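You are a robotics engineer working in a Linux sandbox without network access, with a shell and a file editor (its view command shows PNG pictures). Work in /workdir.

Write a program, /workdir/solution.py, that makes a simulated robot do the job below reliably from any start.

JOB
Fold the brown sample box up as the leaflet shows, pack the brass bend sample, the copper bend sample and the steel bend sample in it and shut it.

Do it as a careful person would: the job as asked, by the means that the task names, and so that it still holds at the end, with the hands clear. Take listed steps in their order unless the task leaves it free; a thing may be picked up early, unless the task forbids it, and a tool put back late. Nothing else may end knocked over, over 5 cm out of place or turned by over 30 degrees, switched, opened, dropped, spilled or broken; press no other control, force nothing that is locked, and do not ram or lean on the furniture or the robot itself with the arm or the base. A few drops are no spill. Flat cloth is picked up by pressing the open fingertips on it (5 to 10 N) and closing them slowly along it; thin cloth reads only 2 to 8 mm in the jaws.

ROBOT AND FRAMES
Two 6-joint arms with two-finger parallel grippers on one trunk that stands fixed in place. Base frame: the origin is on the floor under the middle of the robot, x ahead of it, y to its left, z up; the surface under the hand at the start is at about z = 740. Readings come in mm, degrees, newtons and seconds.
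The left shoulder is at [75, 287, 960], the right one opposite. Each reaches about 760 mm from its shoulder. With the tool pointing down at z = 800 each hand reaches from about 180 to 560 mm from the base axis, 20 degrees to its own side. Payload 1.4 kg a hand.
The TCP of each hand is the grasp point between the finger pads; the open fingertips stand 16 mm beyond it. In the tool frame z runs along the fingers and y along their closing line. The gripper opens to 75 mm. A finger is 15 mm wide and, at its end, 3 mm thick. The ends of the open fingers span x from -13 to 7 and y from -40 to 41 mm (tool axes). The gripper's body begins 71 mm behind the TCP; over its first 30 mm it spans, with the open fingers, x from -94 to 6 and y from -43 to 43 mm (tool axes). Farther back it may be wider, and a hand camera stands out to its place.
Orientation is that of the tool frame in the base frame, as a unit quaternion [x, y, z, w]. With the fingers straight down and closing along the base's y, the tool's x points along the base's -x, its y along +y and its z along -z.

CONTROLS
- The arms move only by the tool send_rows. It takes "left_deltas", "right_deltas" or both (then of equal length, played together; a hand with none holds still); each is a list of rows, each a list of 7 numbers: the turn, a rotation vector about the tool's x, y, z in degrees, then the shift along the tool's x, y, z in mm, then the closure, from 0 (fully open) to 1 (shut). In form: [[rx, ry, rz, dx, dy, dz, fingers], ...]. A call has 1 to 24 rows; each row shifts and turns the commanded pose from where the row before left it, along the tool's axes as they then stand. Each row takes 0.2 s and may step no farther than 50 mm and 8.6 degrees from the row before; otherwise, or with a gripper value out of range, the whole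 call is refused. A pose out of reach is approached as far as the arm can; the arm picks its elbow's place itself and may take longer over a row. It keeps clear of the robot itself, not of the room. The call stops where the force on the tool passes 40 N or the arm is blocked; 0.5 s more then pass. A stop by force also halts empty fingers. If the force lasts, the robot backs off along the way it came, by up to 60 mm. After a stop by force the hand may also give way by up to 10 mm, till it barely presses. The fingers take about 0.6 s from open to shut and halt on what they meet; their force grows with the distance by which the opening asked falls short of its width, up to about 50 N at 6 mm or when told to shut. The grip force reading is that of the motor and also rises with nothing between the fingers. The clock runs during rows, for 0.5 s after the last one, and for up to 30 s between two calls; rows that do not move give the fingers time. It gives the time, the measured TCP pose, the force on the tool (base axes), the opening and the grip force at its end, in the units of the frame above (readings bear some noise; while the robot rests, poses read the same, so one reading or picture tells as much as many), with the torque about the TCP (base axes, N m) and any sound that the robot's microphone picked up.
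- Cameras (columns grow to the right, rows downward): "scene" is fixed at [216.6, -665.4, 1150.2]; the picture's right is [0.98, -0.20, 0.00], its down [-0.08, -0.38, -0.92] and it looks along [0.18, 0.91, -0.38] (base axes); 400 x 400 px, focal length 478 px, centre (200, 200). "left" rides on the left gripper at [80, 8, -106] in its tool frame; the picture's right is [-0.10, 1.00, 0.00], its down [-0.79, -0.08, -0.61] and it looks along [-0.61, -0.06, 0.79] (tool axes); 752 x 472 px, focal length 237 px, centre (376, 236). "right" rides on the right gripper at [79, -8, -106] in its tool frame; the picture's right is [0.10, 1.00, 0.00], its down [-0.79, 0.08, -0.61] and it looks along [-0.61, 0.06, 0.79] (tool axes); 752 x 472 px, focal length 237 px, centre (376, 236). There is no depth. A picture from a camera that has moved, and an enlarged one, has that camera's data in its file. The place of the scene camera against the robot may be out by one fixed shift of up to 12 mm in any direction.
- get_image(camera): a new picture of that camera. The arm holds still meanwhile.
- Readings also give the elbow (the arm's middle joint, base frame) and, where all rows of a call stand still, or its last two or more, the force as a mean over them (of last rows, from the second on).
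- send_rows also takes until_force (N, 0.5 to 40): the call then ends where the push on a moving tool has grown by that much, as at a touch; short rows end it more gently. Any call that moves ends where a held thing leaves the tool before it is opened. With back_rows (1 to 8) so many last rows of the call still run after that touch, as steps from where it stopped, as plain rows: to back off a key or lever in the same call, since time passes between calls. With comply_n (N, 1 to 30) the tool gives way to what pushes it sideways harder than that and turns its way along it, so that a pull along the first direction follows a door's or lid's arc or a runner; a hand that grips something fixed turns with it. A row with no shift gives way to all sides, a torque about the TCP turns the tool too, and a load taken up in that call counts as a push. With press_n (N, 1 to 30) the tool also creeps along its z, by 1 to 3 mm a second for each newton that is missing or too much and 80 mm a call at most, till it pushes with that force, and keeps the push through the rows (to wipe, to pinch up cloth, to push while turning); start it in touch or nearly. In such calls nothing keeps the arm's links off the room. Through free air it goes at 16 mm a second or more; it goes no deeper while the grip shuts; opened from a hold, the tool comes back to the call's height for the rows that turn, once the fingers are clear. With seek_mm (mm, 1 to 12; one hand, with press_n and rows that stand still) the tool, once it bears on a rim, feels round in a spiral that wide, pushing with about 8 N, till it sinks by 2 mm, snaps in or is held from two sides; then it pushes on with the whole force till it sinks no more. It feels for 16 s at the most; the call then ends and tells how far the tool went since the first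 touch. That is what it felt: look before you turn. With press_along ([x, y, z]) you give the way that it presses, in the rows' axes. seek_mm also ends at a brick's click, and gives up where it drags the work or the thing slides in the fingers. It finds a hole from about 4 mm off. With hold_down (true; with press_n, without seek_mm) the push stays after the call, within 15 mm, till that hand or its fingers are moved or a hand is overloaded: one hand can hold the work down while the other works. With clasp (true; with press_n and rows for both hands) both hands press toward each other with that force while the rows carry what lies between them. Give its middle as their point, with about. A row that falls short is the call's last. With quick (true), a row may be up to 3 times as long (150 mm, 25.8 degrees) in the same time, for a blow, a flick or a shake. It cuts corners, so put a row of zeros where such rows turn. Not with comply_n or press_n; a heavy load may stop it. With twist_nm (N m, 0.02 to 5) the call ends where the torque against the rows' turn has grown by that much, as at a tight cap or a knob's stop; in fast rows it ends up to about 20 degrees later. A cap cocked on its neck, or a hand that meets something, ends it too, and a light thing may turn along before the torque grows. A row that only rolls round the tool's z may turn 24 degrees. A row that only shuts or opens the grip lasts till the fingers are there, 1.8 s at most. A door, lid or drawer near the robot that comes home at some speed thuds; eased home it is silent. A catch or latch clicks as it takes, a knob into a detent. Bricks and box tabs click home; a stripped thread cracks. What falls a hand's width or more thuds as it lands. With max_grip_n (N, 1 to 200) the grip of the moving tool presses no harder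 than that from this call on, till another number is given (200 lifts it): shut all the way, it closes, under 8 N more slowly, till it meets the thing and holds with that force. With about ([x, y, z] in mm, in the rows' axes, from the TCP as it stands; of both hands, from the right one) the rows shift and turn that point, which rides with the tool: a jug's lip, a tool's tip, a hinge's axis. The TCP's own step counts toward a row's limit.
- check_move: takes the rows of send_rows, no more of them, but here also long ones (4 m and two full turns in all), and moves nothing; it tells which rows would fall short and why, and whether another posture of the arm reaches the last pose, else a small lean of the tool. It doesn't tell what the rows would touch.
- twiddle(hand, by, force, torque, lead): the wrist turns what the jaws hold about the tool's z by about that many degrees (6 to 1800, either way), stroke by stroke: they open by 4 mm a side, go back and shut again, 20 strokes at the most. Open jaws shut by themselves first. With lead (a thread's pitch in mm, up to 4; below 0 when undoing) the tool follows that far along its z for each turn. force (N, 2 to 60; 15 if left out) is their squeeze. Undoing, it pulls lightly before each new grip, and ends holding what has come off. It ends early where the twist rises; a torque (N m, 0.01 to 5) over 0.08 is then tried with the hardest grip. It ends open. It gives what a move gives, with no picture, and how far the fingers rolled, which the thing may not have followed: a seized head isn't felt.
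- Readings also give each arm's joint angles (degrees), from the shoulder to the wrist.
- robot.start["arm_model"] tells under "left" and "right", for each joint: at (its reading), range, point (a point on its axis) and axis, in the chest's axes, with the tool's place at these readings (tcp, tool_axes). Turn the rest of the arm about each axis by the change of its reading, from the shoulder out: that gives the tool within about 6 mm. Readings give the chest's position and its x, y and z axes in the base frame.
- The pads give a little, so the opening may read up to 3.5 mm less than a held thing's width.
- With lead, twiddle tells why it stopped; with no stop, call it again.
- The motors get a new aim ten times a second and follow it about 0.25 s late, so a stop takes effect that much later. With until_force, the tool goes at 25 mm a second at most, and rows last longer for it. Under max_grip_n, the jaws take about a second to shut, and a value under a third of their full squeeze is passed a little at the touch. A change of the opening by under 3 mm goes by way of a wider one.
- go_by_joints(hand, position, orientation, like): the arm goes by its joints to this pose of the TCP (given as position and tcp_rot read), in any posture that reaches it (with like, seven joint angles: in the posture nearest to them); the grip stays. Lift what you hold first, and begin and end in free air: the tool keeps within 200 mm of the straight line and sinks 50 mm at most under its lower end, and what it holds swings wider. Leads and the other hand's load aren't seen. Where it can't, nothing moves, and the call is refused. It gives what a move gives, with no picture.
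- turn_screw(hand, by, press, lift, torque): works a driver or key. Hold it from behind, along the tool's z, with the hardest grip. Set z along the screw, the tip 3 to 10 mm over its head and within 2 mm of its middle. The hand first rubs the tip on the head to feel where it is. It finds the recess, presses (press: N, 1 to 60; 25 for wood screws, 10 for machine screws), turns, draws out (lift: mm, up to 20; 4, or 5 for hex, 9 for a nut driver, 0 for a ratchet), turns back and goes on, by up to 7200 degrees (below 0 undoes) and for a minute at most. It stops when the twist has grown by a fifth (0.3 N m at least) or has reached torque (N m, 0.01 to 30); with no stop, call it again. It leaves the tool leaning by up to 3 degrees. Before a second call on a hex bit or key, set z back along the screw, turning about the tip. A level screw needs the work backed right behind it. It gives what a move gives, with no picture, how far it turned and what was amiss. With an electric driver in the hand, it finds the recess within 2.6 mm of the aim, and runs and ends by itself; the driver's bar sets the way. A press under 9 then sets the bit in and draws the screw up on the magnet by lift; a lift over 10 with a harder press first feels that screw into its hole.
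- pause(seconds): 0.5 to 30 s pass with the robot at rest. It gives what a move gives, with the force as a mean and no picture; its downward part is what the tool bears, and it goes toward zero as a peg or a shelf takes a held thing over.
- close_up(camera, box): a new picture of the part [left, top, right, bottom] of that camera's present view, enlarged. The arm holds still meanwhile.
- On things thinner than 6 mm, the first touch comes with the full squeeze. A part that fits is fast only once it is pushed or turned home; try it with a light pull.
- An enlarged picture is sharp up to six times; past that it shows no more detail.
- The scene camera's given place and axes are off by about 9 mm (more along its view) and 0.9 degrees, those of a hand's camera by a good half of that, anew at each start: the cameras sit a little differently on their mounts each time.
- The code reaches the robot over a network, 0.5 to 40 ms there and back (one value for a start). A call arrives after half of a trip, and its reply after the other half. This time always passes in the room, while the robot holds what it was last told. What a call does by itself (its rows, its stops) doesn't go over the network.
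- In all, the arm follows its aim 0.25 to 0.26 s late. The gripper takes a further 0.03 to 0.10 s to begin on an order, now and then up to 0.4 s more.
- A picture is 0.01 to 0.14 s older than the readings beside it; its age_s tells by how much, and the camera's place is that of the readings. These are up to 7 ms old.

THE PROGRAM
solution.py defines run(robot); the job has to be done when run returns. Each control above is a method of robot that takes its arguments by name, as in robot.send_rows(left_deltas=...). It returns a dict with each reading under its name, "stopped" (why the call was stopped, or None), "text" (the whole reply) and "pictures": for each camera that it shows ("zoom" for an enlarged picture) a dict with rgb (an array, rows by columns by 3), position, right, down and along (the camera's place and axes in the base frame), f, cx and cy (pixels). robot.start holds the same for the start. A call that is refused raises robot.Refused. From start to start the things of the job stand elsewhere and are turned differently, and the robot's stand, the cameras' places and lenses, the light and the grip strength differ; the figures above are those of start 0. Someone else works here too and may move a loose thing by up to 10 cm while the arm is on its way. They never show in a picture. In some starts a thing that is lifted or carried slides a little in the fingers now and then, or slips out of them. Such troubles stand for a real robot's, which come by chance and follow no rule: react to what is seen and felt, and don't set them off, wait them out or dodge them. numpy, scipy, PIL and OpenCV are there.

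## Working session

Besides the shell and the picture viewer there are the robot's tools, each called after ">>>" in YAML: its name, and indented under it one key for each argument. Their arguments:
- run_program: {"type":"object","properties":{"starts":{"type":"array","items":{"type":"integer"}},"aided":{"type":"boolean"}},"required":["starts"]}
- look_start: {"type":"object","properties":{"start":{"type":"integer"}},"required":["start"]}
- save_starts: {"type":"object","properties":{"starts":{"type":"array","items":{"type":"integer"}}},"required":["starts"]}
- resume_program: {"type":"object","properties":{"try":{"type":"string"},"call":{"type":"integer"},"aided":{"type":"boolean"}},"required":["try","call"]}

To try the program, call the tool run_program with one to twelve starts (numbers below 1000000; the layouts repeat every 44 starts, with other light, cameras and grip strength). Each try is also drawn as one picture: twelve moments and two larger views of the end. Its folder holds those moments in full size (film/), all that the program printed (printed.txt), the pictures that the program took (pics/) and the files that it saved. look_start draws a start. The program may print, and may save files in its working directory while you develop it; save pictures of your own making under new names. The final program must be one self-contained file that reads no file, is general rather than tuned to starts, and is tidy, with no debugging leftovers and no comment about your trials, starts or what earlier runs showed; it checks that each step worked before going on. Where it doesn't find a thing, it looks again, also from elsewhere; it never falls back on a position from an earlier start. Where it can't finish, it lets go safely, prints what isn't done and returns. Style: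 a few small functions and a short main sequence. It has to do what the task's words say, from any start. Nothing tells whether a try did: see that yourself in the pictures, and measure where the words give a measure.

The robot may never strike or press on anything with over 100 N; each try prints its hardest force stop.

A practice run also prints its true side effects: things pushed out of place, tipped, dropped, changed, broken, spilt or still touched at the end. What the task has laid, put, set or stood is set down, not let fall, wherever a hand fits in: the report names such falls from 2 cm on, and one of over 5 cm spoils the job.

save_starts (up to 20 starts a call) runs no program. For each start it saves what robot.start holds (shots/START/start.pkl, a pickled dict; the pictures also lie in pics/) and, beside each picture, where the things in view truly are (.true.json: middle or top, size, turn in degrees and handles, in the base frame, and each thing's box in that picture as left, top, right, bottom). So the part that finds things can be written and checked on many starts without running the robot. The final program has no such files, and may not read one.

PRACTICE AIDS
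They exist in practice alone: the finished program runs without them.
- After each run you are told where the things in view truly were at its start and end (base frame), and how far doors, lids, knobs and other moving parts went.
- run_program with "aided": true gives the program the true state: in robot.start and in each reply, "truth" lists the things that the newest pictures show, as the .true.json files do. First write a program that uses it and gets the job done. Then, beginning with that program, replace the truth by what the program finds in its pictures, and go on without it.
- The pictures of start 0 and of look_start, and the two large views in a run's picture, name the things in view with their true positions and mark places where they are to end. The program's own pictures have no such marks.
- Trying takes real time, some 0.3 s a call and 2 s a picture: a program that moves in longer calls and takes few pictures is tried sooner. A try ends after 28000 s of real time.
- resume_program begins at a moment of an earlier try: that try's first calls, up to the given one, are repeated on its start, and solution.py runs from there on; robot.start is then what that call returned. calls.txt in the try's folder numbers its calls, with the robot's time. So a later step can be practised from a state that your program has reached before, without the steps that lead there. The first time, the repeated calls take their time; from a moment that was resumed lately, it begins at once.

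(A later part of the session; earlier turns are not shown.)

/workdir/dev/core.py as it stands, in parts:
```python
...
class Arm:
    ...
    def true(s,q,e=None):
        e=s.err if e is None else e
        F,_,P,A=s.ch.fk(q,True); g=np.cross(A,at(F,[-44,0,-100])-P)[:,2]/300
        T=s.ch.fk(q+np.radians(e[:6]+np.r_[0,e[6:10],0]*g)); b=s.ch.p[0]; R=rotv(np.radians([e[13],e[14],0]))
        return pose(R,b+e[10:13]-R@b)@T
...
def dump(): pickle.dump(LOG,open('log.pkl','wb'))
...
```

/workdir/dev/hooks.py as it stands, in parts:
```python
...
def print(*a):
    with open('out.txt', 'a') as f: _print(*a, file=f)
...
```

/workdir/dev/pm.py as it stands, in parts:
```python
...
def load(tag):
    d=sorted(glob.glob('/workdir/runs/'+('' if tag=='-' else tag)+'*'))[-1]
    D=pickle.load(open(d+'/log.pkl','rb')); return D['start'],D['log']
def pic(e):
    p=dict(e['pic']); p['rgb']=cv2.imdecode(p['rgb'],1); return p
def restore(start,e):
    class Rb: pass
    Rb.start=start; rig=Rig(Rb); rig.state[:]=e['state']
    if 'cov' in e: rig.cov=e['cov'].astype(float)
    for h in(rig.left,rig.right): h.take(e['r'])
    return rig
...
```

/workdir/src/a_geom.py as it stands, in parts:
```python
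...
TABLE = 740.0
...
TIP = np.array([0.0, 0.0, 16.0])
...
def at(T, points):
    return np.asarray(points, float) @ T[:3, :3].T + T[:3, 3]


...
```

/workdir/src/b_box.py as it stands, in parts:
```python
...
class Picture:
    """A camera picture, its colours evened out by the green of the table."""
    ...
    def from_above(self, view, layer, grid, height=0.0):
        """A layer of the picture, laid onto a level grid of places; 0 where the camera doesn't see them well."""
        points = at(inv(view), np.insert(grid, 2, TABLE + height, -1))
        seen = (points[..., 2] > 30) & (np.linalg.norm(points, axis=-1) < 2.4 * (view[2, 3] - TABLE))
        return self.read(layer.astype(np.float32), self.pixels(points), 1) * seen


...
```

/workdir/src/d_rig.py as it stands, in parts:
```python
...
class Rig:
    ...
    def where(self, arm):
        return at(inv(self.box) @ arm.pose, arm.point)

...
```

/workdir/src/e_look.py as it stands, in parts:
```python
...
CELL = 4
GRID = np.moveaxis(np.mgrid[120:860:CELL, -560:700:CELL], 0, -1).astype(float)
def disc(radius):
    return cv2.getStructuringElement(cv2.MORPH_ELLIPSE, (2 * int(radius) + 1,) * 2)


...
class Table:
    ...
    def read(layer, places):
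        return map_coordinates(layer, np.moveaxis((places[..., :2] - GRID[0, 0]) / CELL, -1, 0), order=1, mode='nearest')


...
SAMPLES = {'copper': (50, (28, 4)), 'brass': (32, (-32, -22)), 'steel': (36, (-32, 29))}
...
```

```bash
cd /workdir && for s in 0 1 2 3 16 18; do echo "=== $s"; awk '/CKPT fold_front_ears/{f=1} f{print} /rolled/{if(f) exit}' runs/075_start$s/out.txt | cut -c1-150 | head -32; done
```

```text
=== 0
CKPT fold_front_ears 549
500 felt r 1,-203,1 F3,4,-5 g75/0 
505 front r 2,-203,3 F-1,0,2 g75/0 
507 under r -0,-184,4 F4,1,-2 g75/0 
509 up r 2,-157,63 F-0,2,4 g75/0 FW=23 WT=24 IW=8
510 up r 4,-106,98 F4,4,0 g75/0 FW=60
524 up r -26,-90,88 F3,3,-1 g54/0 FFE=85 FW=77 WT=21 IW=6
527 stood l -71,63,2 F3,-1,-16 g8/10 NS=92 NFE=90 NBE=1
528 over r -26,-64,83 F2,4,-4 g54/0 FFE=97 FW=90 WT=27 IW=10
530 over r -26,-55,71 F1,3,-6 g54/2 FFE=104 WT=45 IW=14
531 over r -25,-50,59 F3,2,-9 g54/2 FS=81 FFE=114 WT=65
548 stood l 72,63,2 F-2,0,-11 g11/10 NS=88 FS=92 FFE=90 FW=87 WT=85
551 down r -25,-68,29 F3,6,-2 g19/28 FW=89 WT=97 IW=62 BW=2
552 shut r -25,-68,30 F4,6,-2 g18/50 FS=90 WT=95 IW=66
555 rock -8 r -27,-68,27 F-4,-4,2 g10/49 WT=70 IW=109 BW=0
556 back r -27,-70,26 F3,5,-0 g9/40 IW=111
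558 rock 7 r -28,-75,22 F2,4,-14 g11/50 FW=90 WT=79 IW=101
560 back r -25,-72,25 F-4,-2,0 g9/42 WT=74 IW=106
!! 561.7 heard: click, click
562 rock 10 r -27,-77,21 F3,3,-14 g12/50 WT=86 IW=95
563 back r -23,-73,25 F-2,-3,-0 g9/43 WT=80 IW=101
578 rolled 88 91 92 l -0,21,108 F-3,2,1 g75/0 
=== 1
CKPT fold_front_ears 508
481 felt r -1,-206,4 F3,5,-8 g75/0 
486 front r 1,-203,5 F-3,-0,2 g75/0 
488 under r -1,-184,5 F2,2,-2 g75/0 
490 up r 4,-155,65 F1,1,3 g75/0 FW=21 WT=10 IW=25 BW=2
492 up r 4,-102,99 F4,5,-0 g75/0 FW=60 IW=26
506 up r -28,-89,87 F2,4,-1 g54/0 FFE=86 FW=80 WT=7 IW=20 BW=0
509 stood l -74,62,3 F3,-1,-16 g7/9 NS=92 NFE=89
510 over r -29,-64,80 F2,4,-4 g54/1 FFE=94 FW=90 WT=13 IW=30
511 over r -29,-55,68 F1,4,-7 g55/1 FFE=101 WT=29 IW=40
513 over r -29,-54,62 F4,12,-16 g55/2 FS=76 IW=50
530 stood l 72,64,3 F-1,1,-13 g9/2 NS=84 FS=90 NFE=96 FFE=90 IW=84
533 down r -26,-67,29 F2,7,-2 g24/25 FS=88 NFE=90 WT=36 IW=114
535 shut r -26,-75,29 F5,6,-2 g8/53 NS=87 WT=56 IW=123
537 rock 7 r -29,-78,25 F2,5,-17 g10/54 WT=60 IW=119
538 back r -25,-75,29 F-1,-1,-2 g9/54 WT=58 IW=121
540 rock 10 r -28,-79,25 F2,4,-17 g12/54 WT=61 IW=119
542 back r -23,-76,28 F-0,-1,-2 g9/54 WT=58 IW=122
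544 rock 13 r -27,-80,24 F0,2,-16 g14/54 WT=61 IW=119
545 back r -23,-77,28 F-2,-2,-3 g9/54 WT=58 IW=122
547 rock 15 r -26,-81,23 F0,0,-16 g14/55 WT=60 IW=119
548 back r -22,-78,28 F-1,-1,-3 g9/54 WT=58 IW=122
563 rolled 68 80 52 l 1,22,110 F-4,1,1 g75/0 NS=72 FS=74 NFE=83 FFE=84 FW=52 WT=33 IW=70
=== 2
CKPT fold_front_ears 532
480 felt r 1,-203,1 F2,4,-6 g75/0 
484 front r -0,-203,2 F-4,0,1 g75/0 
486 under r -1,-185,3 F3,1,-2 g75/0 
488 up r 3,-157,63 F0,1,3 g75/0 FW=19 WT=14 IW=21 BW=2
489 up r 3,-106,97 F4,3,-0 g75/0 FW=56 BW=0
504 up r -26,-91,87 F2,3,-2 g54/0 NFE=85 FW=77 WT=11 IW=17
506 stood l -79,63,1 F2,0,-14 g14/0 NS=88 NFE=89 NBE=1
508 over r -27,-64,81 F2,4,-4 g54/1 NS=92 FFE=95 FW=90 WT=16 IW=24
509 over r -27,-55,69 F2,4,-6 g54/1 FFE=102 WT=34 IW=31
510 over r -27,-52,60 F5,6,-14 g55/2 FS=79 NFE=90 FFE=107 WT=44 IW=37
527 stood l 69,63,0 F-3,1,-12 g10/0 NS=85 FS=86 NFE=95 FFE=100 WT=62
530 down r -27,-73,20 F2,4,2 g10/7 NS=88 FS=92 NFE=90 FFE=90 WT=70 IW=110
531 shut r -26,-72,24 F5,5,0 g8/58 WT=68 IW=112 BW=2
533 rock 7 r -29,-77,16 F4,6,-13 g11/58 WT=70 IW=110
534 back r -26,-73,22 F-4,-4,1 g8/58 WT=61 IW=118
536 rock 10 r -30,-77,18 F2,4,-12 g12/58 WT=66 IW=114
538 back r -26,-73,23 F-3,-4,1 g8/58 WT=59 IW=120
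540 rock 13 r -29,-77,20 F1,2,-14 g14/58 WT=67 IW=113
542 back r -26,-74,22 F-3,-3,-1 g8/51 WT=59 IW=120
544 rock 15 r -29,-79,19 F2,3,-14 g14/58 WT=67 IW=113
546 back r -26,-74,21 F-1,-1,-3 g8/57 WT=59 IW=120
560 rolled 64 83 49 l 2,19,107 F-3,1,-0 g75/0 NS=74 FS=74 NFE=83 FFE=85 FW=51 WT=36 IW=68 BW=0
=== 3
CKPT fold_front_ears 428
408 felt r 0,-205,-0 F3,2,-6 g75/0 
412 front r -0,-202,1 F-2,-1,1 g75/0 
414 under r 0,-184,1 F3,1,-1 g75/0 
416 up r 6,-158,58 F1,1,2 g75/0 FW=22 WT=14 IW=20
418 up r 6,-106,96 F3,4,0 g75/0 FW=60
431 up r -24,-90,85 F2,3,-1 g54/0 FW=78 WT=11 IW=15
434 stood l -75,64,2 F3,1,-18 g6/11 NS=92 NFE=89
436 over r -26,-64,80 F2,4,-4 g54/0 NS=90 FFE=95 FW=90 WT=17 IW=23
437 over r -26,-55,68 F2,4,-6 g54/1 FFE=104 WT=37 IW=29
439 over r -26,-51,58 F5,6,-12 g55/2 FS=80 NFE=109 FFE=111 WT=51
456 stood l 71,64,1 F-4,1,-12 g6/6 NS=86 FS=92 NFE=97 FFE=95 WT=65 IW=32
458 down r -26,-72,21 F2,3,1 g10/8 NS=88 NFE=90 FFE=90 WT=70 IW=108
460 shut r -26,-72,22 F4,5,-1 g8/54 
462 rock 7 r -29,-75,15 F3,5,-12 g11/55 WT=77 IW=103
463 back r -23,-74,21 F-1,-1,-0 g9/55 WT=70 IW=110
465 rock 10 r -29,-76,15 F1,4,-12 g13/55 WT=79 IW=102
466 back r -24,-74,20 F-3,-3,1 g9/55 WT=66 IW=114
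!! 468.3 heard: click, click
468 rock 13 r -28,-76,18 F2,3,-14 g14/55 WT=80 IW=101
470 back r -24,-74,21 F-1,-3,-1 g9/55 WT=72 IW=108
484 rolled 69 78 43 l -2,25,109 F-5,1,0 g75/0 NS=74 FS=73 NFE=83 FFE=85 FW=52 WT=43 IW=61
=== 16
=== 18
CKPT fold_front_ears 659
  look left (0, 84) [0. 0. 0.] [400.  140.   -2.7]
  look left (0, 84) [0. 0. 0.] [400.  140.   -2.7]
601 drag [382. 137.  11.] > [400. 140.   0.] = [400. 140.  -3.] [ 209.   54. -165.]
  look left (0, 41) [0. 0. 0.] [400.  140.   -2.7]
  look left (0, 41) [0. 0. 0.] [400.  140.   -2.7]
  look left (0, 51) [0. 0. 0.] [400.  140.   -2.7]
  look left (17, 0) [149.8   3.3  -0. ] [249.2 137.9   0.2]
roll_front: left hand would fall short: row 7, 8 (row 7: the arm would meet the robot's body; short by 25.0 mm and 3.0 degrees; no clear posture reach
   at 607 roll_front:1546>roll_over:1515>straddle:1424>fly:550 [249. 138.   0.] 
  look left (0, 50) [0. 0. 0.] [249.2 137.9   0.2]
  look left (0, 50) [0. 0. 0.] [249.2 137.9   0.2]
roll_front: there is no hold on the blank
   at 617 roll_front:1546>roll_over:1513>arrange:1042>drag:1864>drag:949>riding:930 [249. 138.   0.] 
  look left (0, 48) [0. 0. 0.] [249.2 137.9   0.2]
  look left (0, 48) [0. 0. 0.] [249.2 137.9   0.2]
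roll_front: there is no hold on the blank
   at 626 roll_front:1546>roll_over:1513>arrange:1042>drag:1864>drag:949>riding:930 [249. 138.   0.] 
GAVE UP 
```

```bash
cd /workdir && cat dev/pm.py; tail -12 runs/075_start8/out.txt | cut -c1-200; python3 dev/pm.py 075_start8 "13:19" 3; cp /tmp/m.png /tmp/m1.png; python3 dev/pm.py 075_start8 "72:78" 3
```

```text
# usage: pm.py RUN [indices] [cols] [overlay]  -> /tmp/m.png
import sys,glob,pickle
for f in sorted(glob.glob('/workdir/src/[a-d]_*.py')): exec(open(f).read())
sys.path.insert(0,'/workdir/dev'); from mont import mont
def load(tag):
    d=sorted(glob.glob('/workdir/runs/'+('' if tag=='-' else tag)+'*'))[-1]
    D=pickle.load(open(d+'/log.pkl','rb')); return D['start'],D['log']
def pic(e):
    p=dict(e['pic']); p['rgb']=cv2.imdecode(p['rgb'],1); return p
def restore(start,e):
    class Rb: pass
    Rb.start=start; rig=Rig(Rb); rig.state[:]=e['state']
    if 'cov' in e: rig.cov=e['cov'].astype(float)
    for h in(rig.left,rig.right): h.take(e['r'])
    return rig
def overlay(rig,eye,P,im,k=2):
    im=cv2.resize(im,None,fx=k,fy=k,interpolation=cv2.INTER_CUBIC)
    poses=seen_from(eye,rig.state)@folded(rig.state[ANGLES])
    for T,pn in zip(poses,PANELS.values()):
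        X=at(T,np.c_[np.array(pn[3],float),np.full(len(pn[3]),1.5)])
        if (X[:,2]>10).all(): cv2.polylines(im,[np.round((P.pixels(X)+.5)*k*8).astype(np.int32)],True,(255,0,255),1,cv2.LINE_AA,3)
    return im
if __name__=='__main__':
    start,L=load(sys.argv[1]); I=[i for i,e in enumerate(L) if 'pic' in e]; a=sys.argv[2:]
    N=list(range(len(I)))
    if a and a[0]: N=[N[i] for i in eval('np.r_['+a[0]+']') if -len(N)<=i<len(N)]
    cols=int(a[1]) if len(a)>1 else 3; ims=[]
    for n in N:
        e=L[I[n]]; p=pic(e); im=p['rgb']
        if len(a)>2 and e['opt']['camera']!='scene':
            nx=dict(e); nx['state']=L[min(I[n]+1,len(L)-1)]['state']; rig=restore(start,nx); im=overlay(rig,getattr(rig,e['opt']['camera']),Picture(p),im)
        ims.append(im)
    mont(ims,cols=cols,w=1500//cols,labels=['%d %s %.0f'%(n,L[I[n]]['opt']['camera'],L[I[n]]['r']['clock']) for n in N])
594 ear l 76,38,35 F8,-2,-2 g0/0 FS=89 NBE=91 FBE=172
CKPT fold_back_ears 694
627 take copper h1 g0
647 take copper h-1 g26
683 take brass h0 g32
pack_samples: the steel sample is not to be seen
   at 711 pack_samples:1585>pack:1168>find_sample:1858>find_sample:894 [397.  42.  -1.] FBE=92
pack_samples: the steel sample is not to be seen
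   at 744 pack_samples:1585>pack:1168>find_sample:1858>find_sample:894 [397.  42.  -1.] 
pack_samples: the steel sample is not to be seen
   at 776 pack_samples:1585>pack:1168>find_sample:1858>find_sample:894 [397.  42.  -1.] 
GAVE UP 
```

View /tmp/m.png

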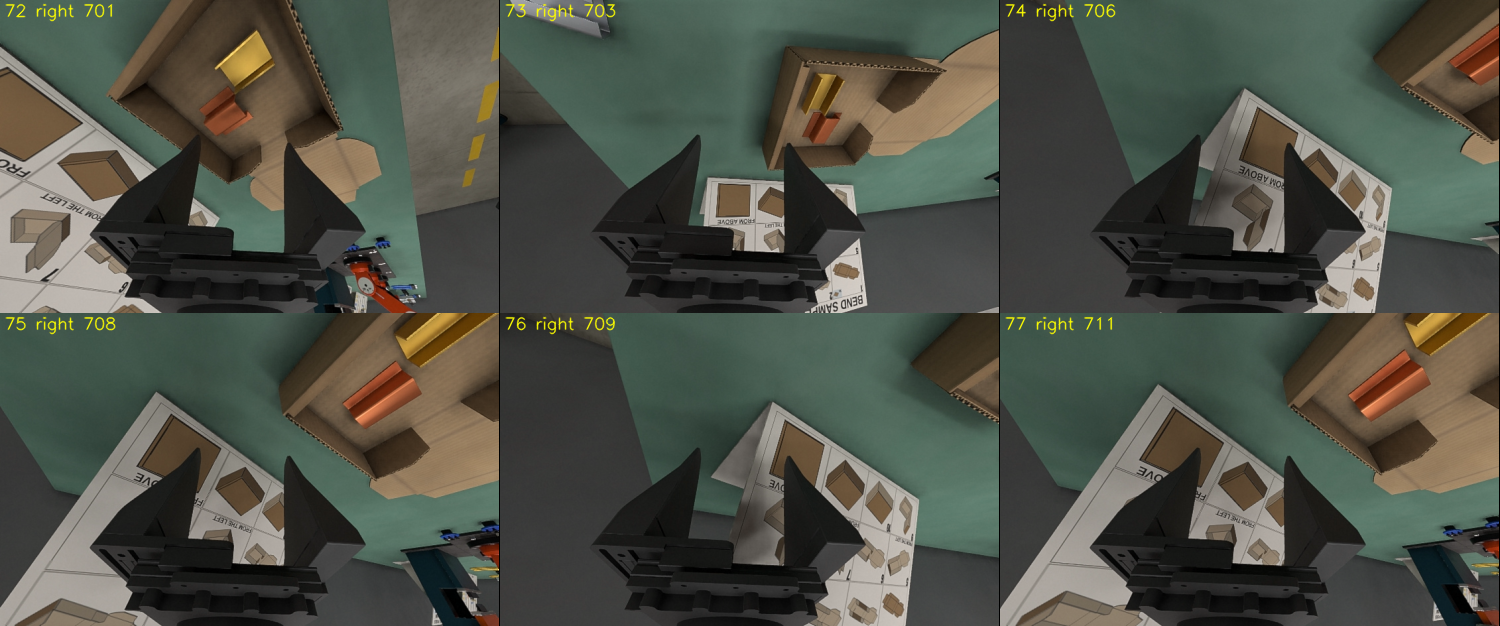

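View /tmp/m1.png

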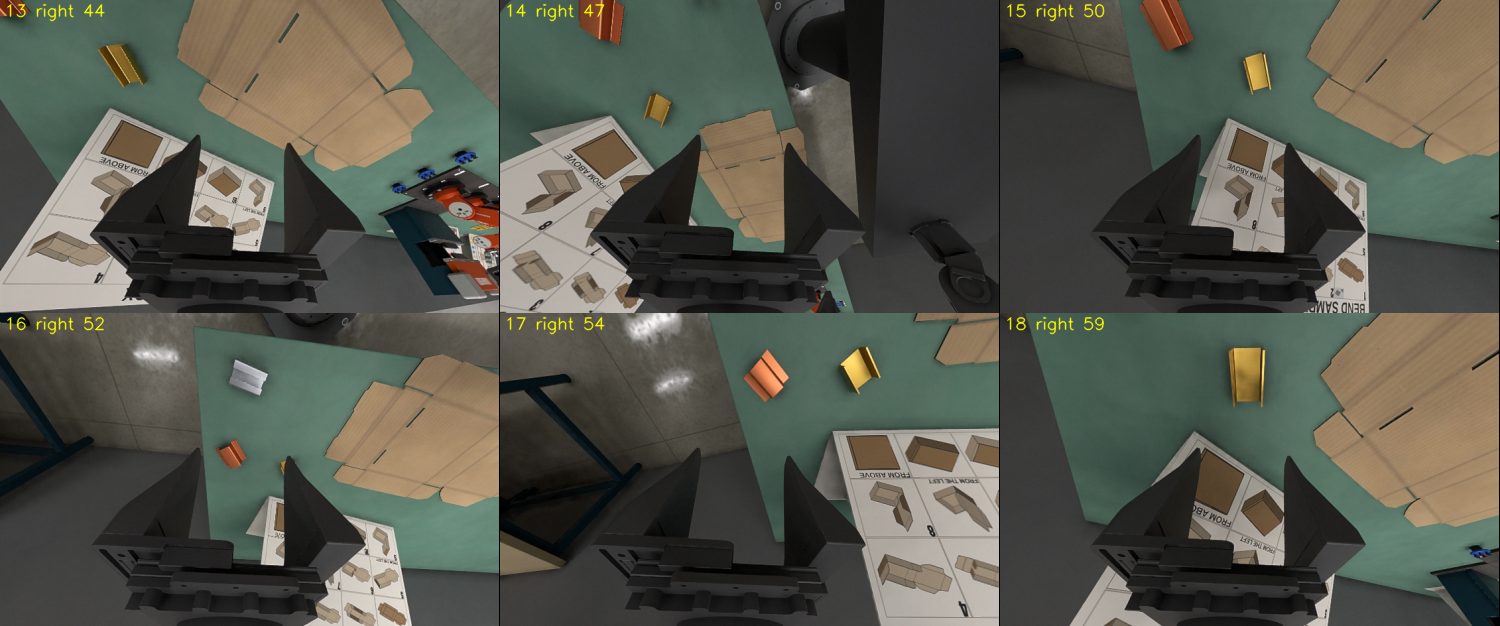

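```bash
cd /workdir && ls dev/ && cat > dev/t_spot.py <<'E'
exec(open('/workdir/dev/pm.py').read().split("if __name__")[0])
exec(open('/workdir/src/e_look.py').read())
import re,json
def sights_of(tag):
    start,L=load(tag); I=[i for i,e in enumerate(L) if 'pic' in e]; out=[]
    for n in I[:18]:
        e=L[n]; z=e['arms'][e['opt']['camera']]['goal']; 
        if abs(at(z,TIP)[2]-TABLE-170)<1:
            rig=restore(start,e); arm=getattr(rig,e['opt']['camera']); out.append((Picture(pic(e)),arm.view(rig.state[arm.slots])))
    return start,out,rig
if __name__=='__main__':
  for d in sorted(glob.glob('/workdir/runs/075_start*'))+sorted(glob.glob('/workdir/runs/072_start*'))+sorted(glob.glob('/workdir/runs/070_start*')):
    tag=d.split('/')[-1]
    D=pickle.load(open(d+'/log.pkl','rb')); load=lambda t:(D['start'],D['log'])
    try: start,S,rig=sights_of(tag)
    except Exception as ex: print(tag,ex); continue
    if len(S)<8: continue
    line=tag
    for name in SAMPLES:
        ring = (disc(12) - np.pad(disc(9), 3)).astype(np.float32); score=0
        for picture, view in S:
            metal, ground = (picture.from_above(view, layer, GRID, 10) for layer in (picture.metal(name), picture.table | picture.card))
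            score += cv2.GaussianBlur(metal, (0, 0), 3) * np.clip((cv2.filter2D(ground, -1, ring / ring.sum()) - 0.55) / 0.35, 0, 1)
        score*=GRID[...,1]<400
        p=GRID.reshape(-1,2)[score.argmax()]; m=score.max(); s2=score*(np.linalg.norm(GRID-p,axis=2)>60); p2=GRID.reshape(-1,2)[s2.argmax()]
        line+=' | %s %s %.2f, %s %.2f'%(name[:2],p.astype(int),m,p2.astype(int),s2.max())
    print(line)
E
python3 dev/t_spot.py
```

```text
armfit.py
bodyfit.py
calprep.py
core.py
e1.py
e10.py
e11.py
e12.py
e13.py
e14.py
e2.py
e3.py
e4.py
e5.py
e6.py
e7.py
e8.py
e9.py
ed.py
hooks.py
kin.py
lg.py
lg2.py
lib0.py
lp.py
mk
mk2
mock.py
mock2.py
mont.py
pm.py
reach.py
reach2.py
sc
scan.py
sol_072.py
sol_075.py
spheres.npy
src_067
sum
t_col.py
t_ear.py
t_fit.py
t_s.py
top.py
vis0.py
vis1.py
x1.py
x2.py
x3.py
x4.py
x5.py
x6.py
x7.py
x8.py
x9.py
y1.py
y2.py
y3.py
y4.py
y5.py
075_start0 | co [548 -32] 4.43, [552 -92] 0.12 | br [ 392 -108] 3.87, [ 336 -132] 0.02 | st [ 464 -152] 5.87, [644 -32] 1.99
075_start1 | co [ 444 -208] 4.31, [ 392 -176] 0.02 | br [ 396 -104] 3.49, [ 344 -136] 0.02 | st [ 548 -108] 4.80, [676 -64] 1.73
075_start11 | co [ 304 -184] 2.15, [ 300 -244] 0.07 | br [ 384 -204] 3.43, [ 396 -264] 0.02 | st [ 468 -136] 4.68, [516 168] 1.24
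075_start15 | co [ 396 -128] 3.88, [344 -96] 0.06 | br [ 392 -240] 3.13, [ 388 -180] 0.01 | st [ 252 -196] 1.66, [572 -84] 0.88
075_start18 | co [504 -80] 5.27, [480 -24] 0.09 | br [416 -72] 4.82, [ 364 -104] 0.02 | st [ 732 -104] 4.90, [756  12] 1.53
075_start2 | co [ 600 -280] 2.79, [ 544 -256] 0.06 | br [ 644 -164] 3.77, [ 612 -112] 0.06 | st [ 372 -232] 2.12, [640  32] 1.13
075_start3 | co [ 276 -208] 1.80, [ 280 -148] 0.07 | br [ 464 -280] 3.81, [ 260 -192] 0.02 | st [596  -4] 1.40, [532 384] 1.21
075_start4 | co [ 348 -256] 1.96, [ 288 -260] 0.03 | br [ 364 -168] 3.44, [ 404 -216] 0.03 | st [ 472 -196] 5.80, [ 612 -140] 2.41
075_start5 | co [256 -72] 3.48, [248 -12] 0.07 | br [ 356 -188] 3.10, [ 380 -244] 0.03 | st [ 592 -164] 4.85, [596 360] 1.00
075_start6 | co [ 296 -144] 3.15, [ 288 -204] 0.02 | br [464 -92] 5.48, [ 516 -124] 0.06 | st [ 476 -208] 5.52, [628 228] 1.22
075_start8 | co [ 440 -244] 4.24, [ 444 -184] 0.02 | br [ 460 -120] 4.94, [492 -68] 0.03 | st [ 572 -144] 1.89, [ 296 -228] 1.64
072_start1 | co [ 444 -208] 4.24, [ 392 -176] 0.02 | br [ 396 -104] 3.47, [ 344 -136] 0.03 | st [ 548 -108] 4.85, [676 -64] 1.80
072_start11 | co [ 304 -184] 2.13, [ 300 -244] 0.08 | br [ 380 -204] 3.44, [ 404 -260] 0.02 | st [ 468 -136] 4.68, [516 168] 1.23
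072_start12 | co [432 -80] 5.07, [ 436 -140] 0.06 | br [520 -92] 5.12, [580 -96] 0.02 | st [668 -56] 4.63, [856 -48] 0.85
072_start17 | co [216 -68] 1.55, [ 224 -128] 0.01 | br [ 432 -104] 4.81, [464 -52] 0.02 | st [332 -76] 3.16, [504 172] 1.93
072_start4 | co [ 348 -252] 2.00, [ 288 -260] 0.02 | br [ 364 -168] 3.46, [ 404 -216] 0.02 | st [ 472 -196] 5.81, [ 612 -140] 2.38
072_start7 | co [ 548 -140] 6.14, [ 496 -108] 0.11 | br [ 452 -252] 4.39, [ 528 -144] 0.01 | st [ 440 -152] 5.83, [672 -80] 2.12
070_start10 | co [464 -44] 5.01, [412 -12] 0.05 | br [600  20] 2.70, [576  76] 0.03 | st [636 -60] 4.22, [676 304] 0.70
070_start14 | co [ 372 -180] 3.68, [ 404 -232] 0.04 | br [ 484 -172] 5.46, [ 460 -116] 0.03 | st [504 -52] 4.93, [584 -56] 1.99
070_start17 | co [216 -64] 1.51, [ 220 -124] 0.01 | br [ 432 -104] 4.78, [464 -52] 0.02 | st [332 -76] 3.11, [500 176] 1.89
```

```bash
cd /workdir && ls shots | head -30 | tr '\n' ' '; ls shots/8 shots/8/pics; cat > dev/t_spot2.py <<'E'
exec(open('/workdir/dev/t_spot.py').read().split("if __name__=='__main__':\n  for")[0])
import os
def truth(s):
    T={}
    for f in glob.glob('/workdir/shots/%s/pics/*.true.json'%s):
        j=json.load(open(f)); j=j if isinstance(j,list) else j.get('things',j)
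        for t in j: T[t['name']]=t
    return T
if not os.path.exists('/tmp/S.pkl'):
  out={}
  for d in sorted(glob.glob('/workdir/runs/075_start*'))+sorted(glob.glob('/workdir/runs/072_start*'))+sorted(glob.glob('/workdir/runs/070_start*'))+sorted(glob.glob('/workdir/runs/06[89]_start*')):
    tag=d.split('/')[-1]; s=tag.split('start')[1]
    if s in out or not os.path.exists(d+'/log.pkl'): continue
    D=pickle.load(open(d+'/log.pkl','rb')); load=lambda t:(D['start'],D['log'])
    try: start,S,rig=sights_of(tag)
    except Exception as ex: print(tag,ex); continue
    if len(S)>=8: out[s]=[{n:(p.from_above(v,p.metal(n),GRID,10)) for n in SAMPLES}|{'g':p.from_above(v,p.table|p.card,GRID,10),'t':p.from_above(v,p.table,GRID,10)} for p,v in S]
  pickle.dump(out,open('/tmp/S.pkl','wb'))
out=pickle.load(open('/tmp/S.pkl','rb'))
ring = (disc(12) - np.pad(disc(9), 3)).astype(np.float32)
for s,S in out.items():
    T=truth(s); line='%3s'%s
    for name in ['steel']:
      for mode in (0,1):
        score=0
        for L in S:
            metal,ground=L[name],L['g']
            if mode:
                _,labels,stats,_=cv2.connectedComponentsWithStats((metal>0.5).astype(np.uint8),connectivity=4)
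                metal=metal*np.where(stats[labels,2:4].max(-1)*CELL<110,1,0.1)
            score+=cv2.GaussianBlur(metal,(0,0),3)*np.clip((cv2.filter2D(ground,-1,ring/ring.sum())-0.55)/0.35,0,1)
        score*=GRID[...,1]<400
        t=T.get(name+' bend sample'); c=np.array(t['centre'][:2]) if t else GRID.reshape(-1,2)[score.argmax()]
        near=np.linalg.norm(GRID-c,axis=2)<45; s2=score*~near
        line+=' | %s %s %.2f, %s %.2f'%(name[:2],c.astype(int),(score*near).max(),GRID.reshape(-1,2)[s2.argmax()].astype(int),s2.max())
    print(line)
E
python3 dev/t_spot2.py
```

```text
0 1 10 11 12 13 14 15 16 17 18 19 2 3 4 5 6 7 8 9 shots/8:
pics
start.pkl

shots/8/pics:
000_left.json
000_left.png
000_left.true.json
000_right.json
000_right.png
000_right.true.json
000_scene.json
000_scene.png
000_scene.true.json
  0 | st [ 458 -156] 5.87, [644 -32] 1.99 | st [ 458 -156] 5.24, [ 504 -164] 0.61
  1 | st [ 549 -111] 4.80, [676 -64] 1.73 | st [ 549 -111] 4.78, [516 -80] 0.62
 11 | st [ 476 -133] 4.68, [516 168] 1.24 | st [ 476 -133] 4.26, [520 176] 0.69
 15 | st [ 257 -196] 1.66, [572 -84] 0.88 | st [ 257 -196] 1.65, [572 -84] 0.78
 18 | st [727 -99] 4.90, [756  12] 1.53 | st [727 -99] 4.83, [772 -96] 0.39
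  2 | st [ 381 -221] 2.12, [640  32] 1.13 | st [ 381 -221] 2.08, [ 340 -240] 0.35
  3 | st [ 255 -308] 0.83, [596  -4] 1.40 | st [ 255 -308] 0.81, [760   8] 0.26
  4 | st [ 470 -199] 5.80, [ 612 -140] 2.41 | st [ 470 -199] 5.77, [ 456 -156] 0.52
  5 | st [ 597 -170] 4.85, [596 360] 1.00 | st [ 597 -170] 4.80, [ 560 -144] 0.91
  6 | st [ 482 -206] 5.52, [628 228] 1.22 | st [ 482 -206] 5.46, [ 436 -204] 0.56
  8 | st [ 293 -233] 1.64, [ 572 -144] 1.89 | st [ 293 -233] 1.63, [ 576 -148] 0.63
 12 | st [662 -54] 4.63, [696 -24] 1.14 | st [662 -54] 4.58, [696 -24] 1.10
 17 | st [340 -74] 3.16, [504 172] 1.93 | st [340 -74] 3.13, [296 -84] 0.59
  7 | st [ 442 -149] 5.83, [672 -80] 2.12 | st [ 442 -149] 5.05, [672 -80] 0.50
 10 | st [627 -51] 4.22, [676 304] 0.70 | st [627 -51] 4.16, [660 -84] 0.62
 14 | st [502 -55] 4.93, [584 -56] 1.99 | st [502 -55] 4.88, [516 -12] 0.61
 19 | st [ 398 -204] 3.23, [ 364 -172] 0.98 | st [ 398 -204] 3.18, [ 364 -172] 0.95
```

```bash
cd /workdir && python3 - <<'E'
s=open('dev/t_spot2.py').read()
i=s.index("for s,S in out.items()")
s=s[:i]+'''for s,S in out.items():
    T=truth(s); line='%3s'%s
    for name in SAMPLES:
        score,seen=0,0.5
        for L in S:
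            metal,ground=L[name],L['g']
            seen+=cv2.GaussianBlur(np.maximum(metal,ground),(0,0),3)
            _,labels,stats,_=cv2.connectedComponentsWithStats((metal>0.5).astype(np.uint8),connectivity=4)
            metal=metal*np.where(stats[labels,2:4].max(-1)*CELL<110,1,0.1)
            score+=cv2.GaussianBlur(metal,(0,0),3)*np.clip((cv2.filter2D(ground,-1,ring/ring.sum())-0.55)/0.35,0,1)
        score*=(GRID[...,1]<400)/seen
        t=T.get(name+' bend sample'); c=np.array(t['centre'][:2]) if t else GRID.reshape(-1,2)[score.argmax()]
        near=np.linalg.norm(GRID-c,axis=2)<70; s2=score*~near
        line+=' | %s %s %.2f e%.0f, %s %.2f'%(name[:2],c.astype(int),(score*near).max(),np.linalg.norm(GRID.reshape(-1,2)[(score*near).argmax()]-c),GRID.reshape(-1,2)[s2.argmax()].astype(int),s2.max())
    print(line)
'''
open('dev/t_spot2.py','w').write(s)
E
python3 dev/t_spot2.py
```

```text
  0 | co [543 -40] 0.63 e12, [524  28] 0.00 | br [ 384 -112] 0.58 e4, [ 448 -144] 0.00 | st [ 458 -156] 0.62 e7, [808 -32] 0.04
  1 | co [ 444 -214] 0.60 e6, [ 388 -172] 0.00 | br [ 394 -108] 0.63 e2, [ 428 -212] 0.00 | st [ 549 -111] 0.65 e3, [672 -56] 0.07
 11 | co [ 308 -187] 0.52 e5, [ 296 -256] 0.00 | br [ 385 -201] 0.72 e6, [ 364 -268] 0.00 | st [ 476 -133] 0.52 e9, [524  68] 0.15
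 15 | co [ 396 -131] 0.57 e16, [344 -84] 0.00 | br [ 391 -248] 0.61 e1, [ 372 -180] 0.00 | st [ 257 -196] 0.59 e10, [576 -88] 0.18
 18 | co [507 -75] 0.81 e6, [436 -80] 0.00 | br [419 -74] 0.63 e4, [492 -68] 0.00 | st [727 -99] 0.74 e7, [692 392] 0.04
  2 | co [ 608 -285] 0.55 e8, [ 544 -256] 0.01 | br [ 658 -166] 0.62 e14, [ 608 -116] 0.01 | st [ 381 -221] 0.53 e20, [804  52] 0.05
  3 | co [ 278 -209] 0.65 e7, [ 292 -140] 0.00 | br [ 468 -285] 0.67 e4, [ 264 -200] 0.01 | st [ 255 -308] 0.33 e21, [756   8] 0.05
  4 | co [ 345 -264] 0.58 e8, [ 328 -196] 0.00 | br [ 369 -170] 0.78 e5, [ 320 -120] 0.00 | st [ 470 -199] 0.70 e4, [ 608 -132] 0.06
  5 | co [257 -78] 0.78 e6, [248  -8] 0.01 | br [ 360 -202] 0.70 e15, [ 336 -136] 0.01 | st [ 597 -170] 0.69 e8, [592 360] 0.11
  6 | co [ 298 -146] 0.73 e3, [272 -80] 0.00 | br [473 -89] 0.71 e9, [ 292 -132] 0.02 | st [ 482 -206] 0.75 e6, [600  12] 0.05
  8 | co [ 438 -255] 0.65 e11, [ 440 -184] 0.00 | br [ 462 -121] 0.66 e2, [488 -56] 0.00 | st [ 293 -233] 0.63 e3, [ 576 -148] 0.12
 12 | co [425 -90] 0.62 e12, [424 -20] 0.00 | br [513 -93] 0.80 e7, [440 -76] 0.00 | st [662 -54] 0.62 e6, [856 -44] 0.16
 17 | co [211 -69] 0.36 e5, [ 232 -136] 0.00 | br [ 438 -103] 0.63 e6, [ 376 -136] 0.00 | st [340 -74] 0.69 e12, [508 168] 0.10
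  7 | co [ 550 -139] 0.84 e2, [ 488 -104] 0.00 | br [ 455 -259] 0.65 e4, [ 532 -144] 0.00 | st [ 442 -149] 0.62 e4, [668 -76] 0.07
 10 | co [459 -43] 0.63 e6, [516 -84] 0.00 | br [592  27] 0.72 e14, [636 -28] 0.00 | st [627 -51] 0.59 e13, [680 188] 0.05
 14 | co [ 374 -186] 0.79 e8, [ 340 -124] 0.00 | br [ 486 -174] 0.66 e3, [ 460 -108] 0.00 | st [502 -55] 0.66 e2, [ 656 -236] 0.04
 19 | co [ 587 -200] 0.84 e17, [ 556 -136] 0.03 | br [ 483 -129] 0.60 e17, [456 -64] 0.02 | st [ 398 -204] 0.60 e13, [ 664 -208] 0.04
```

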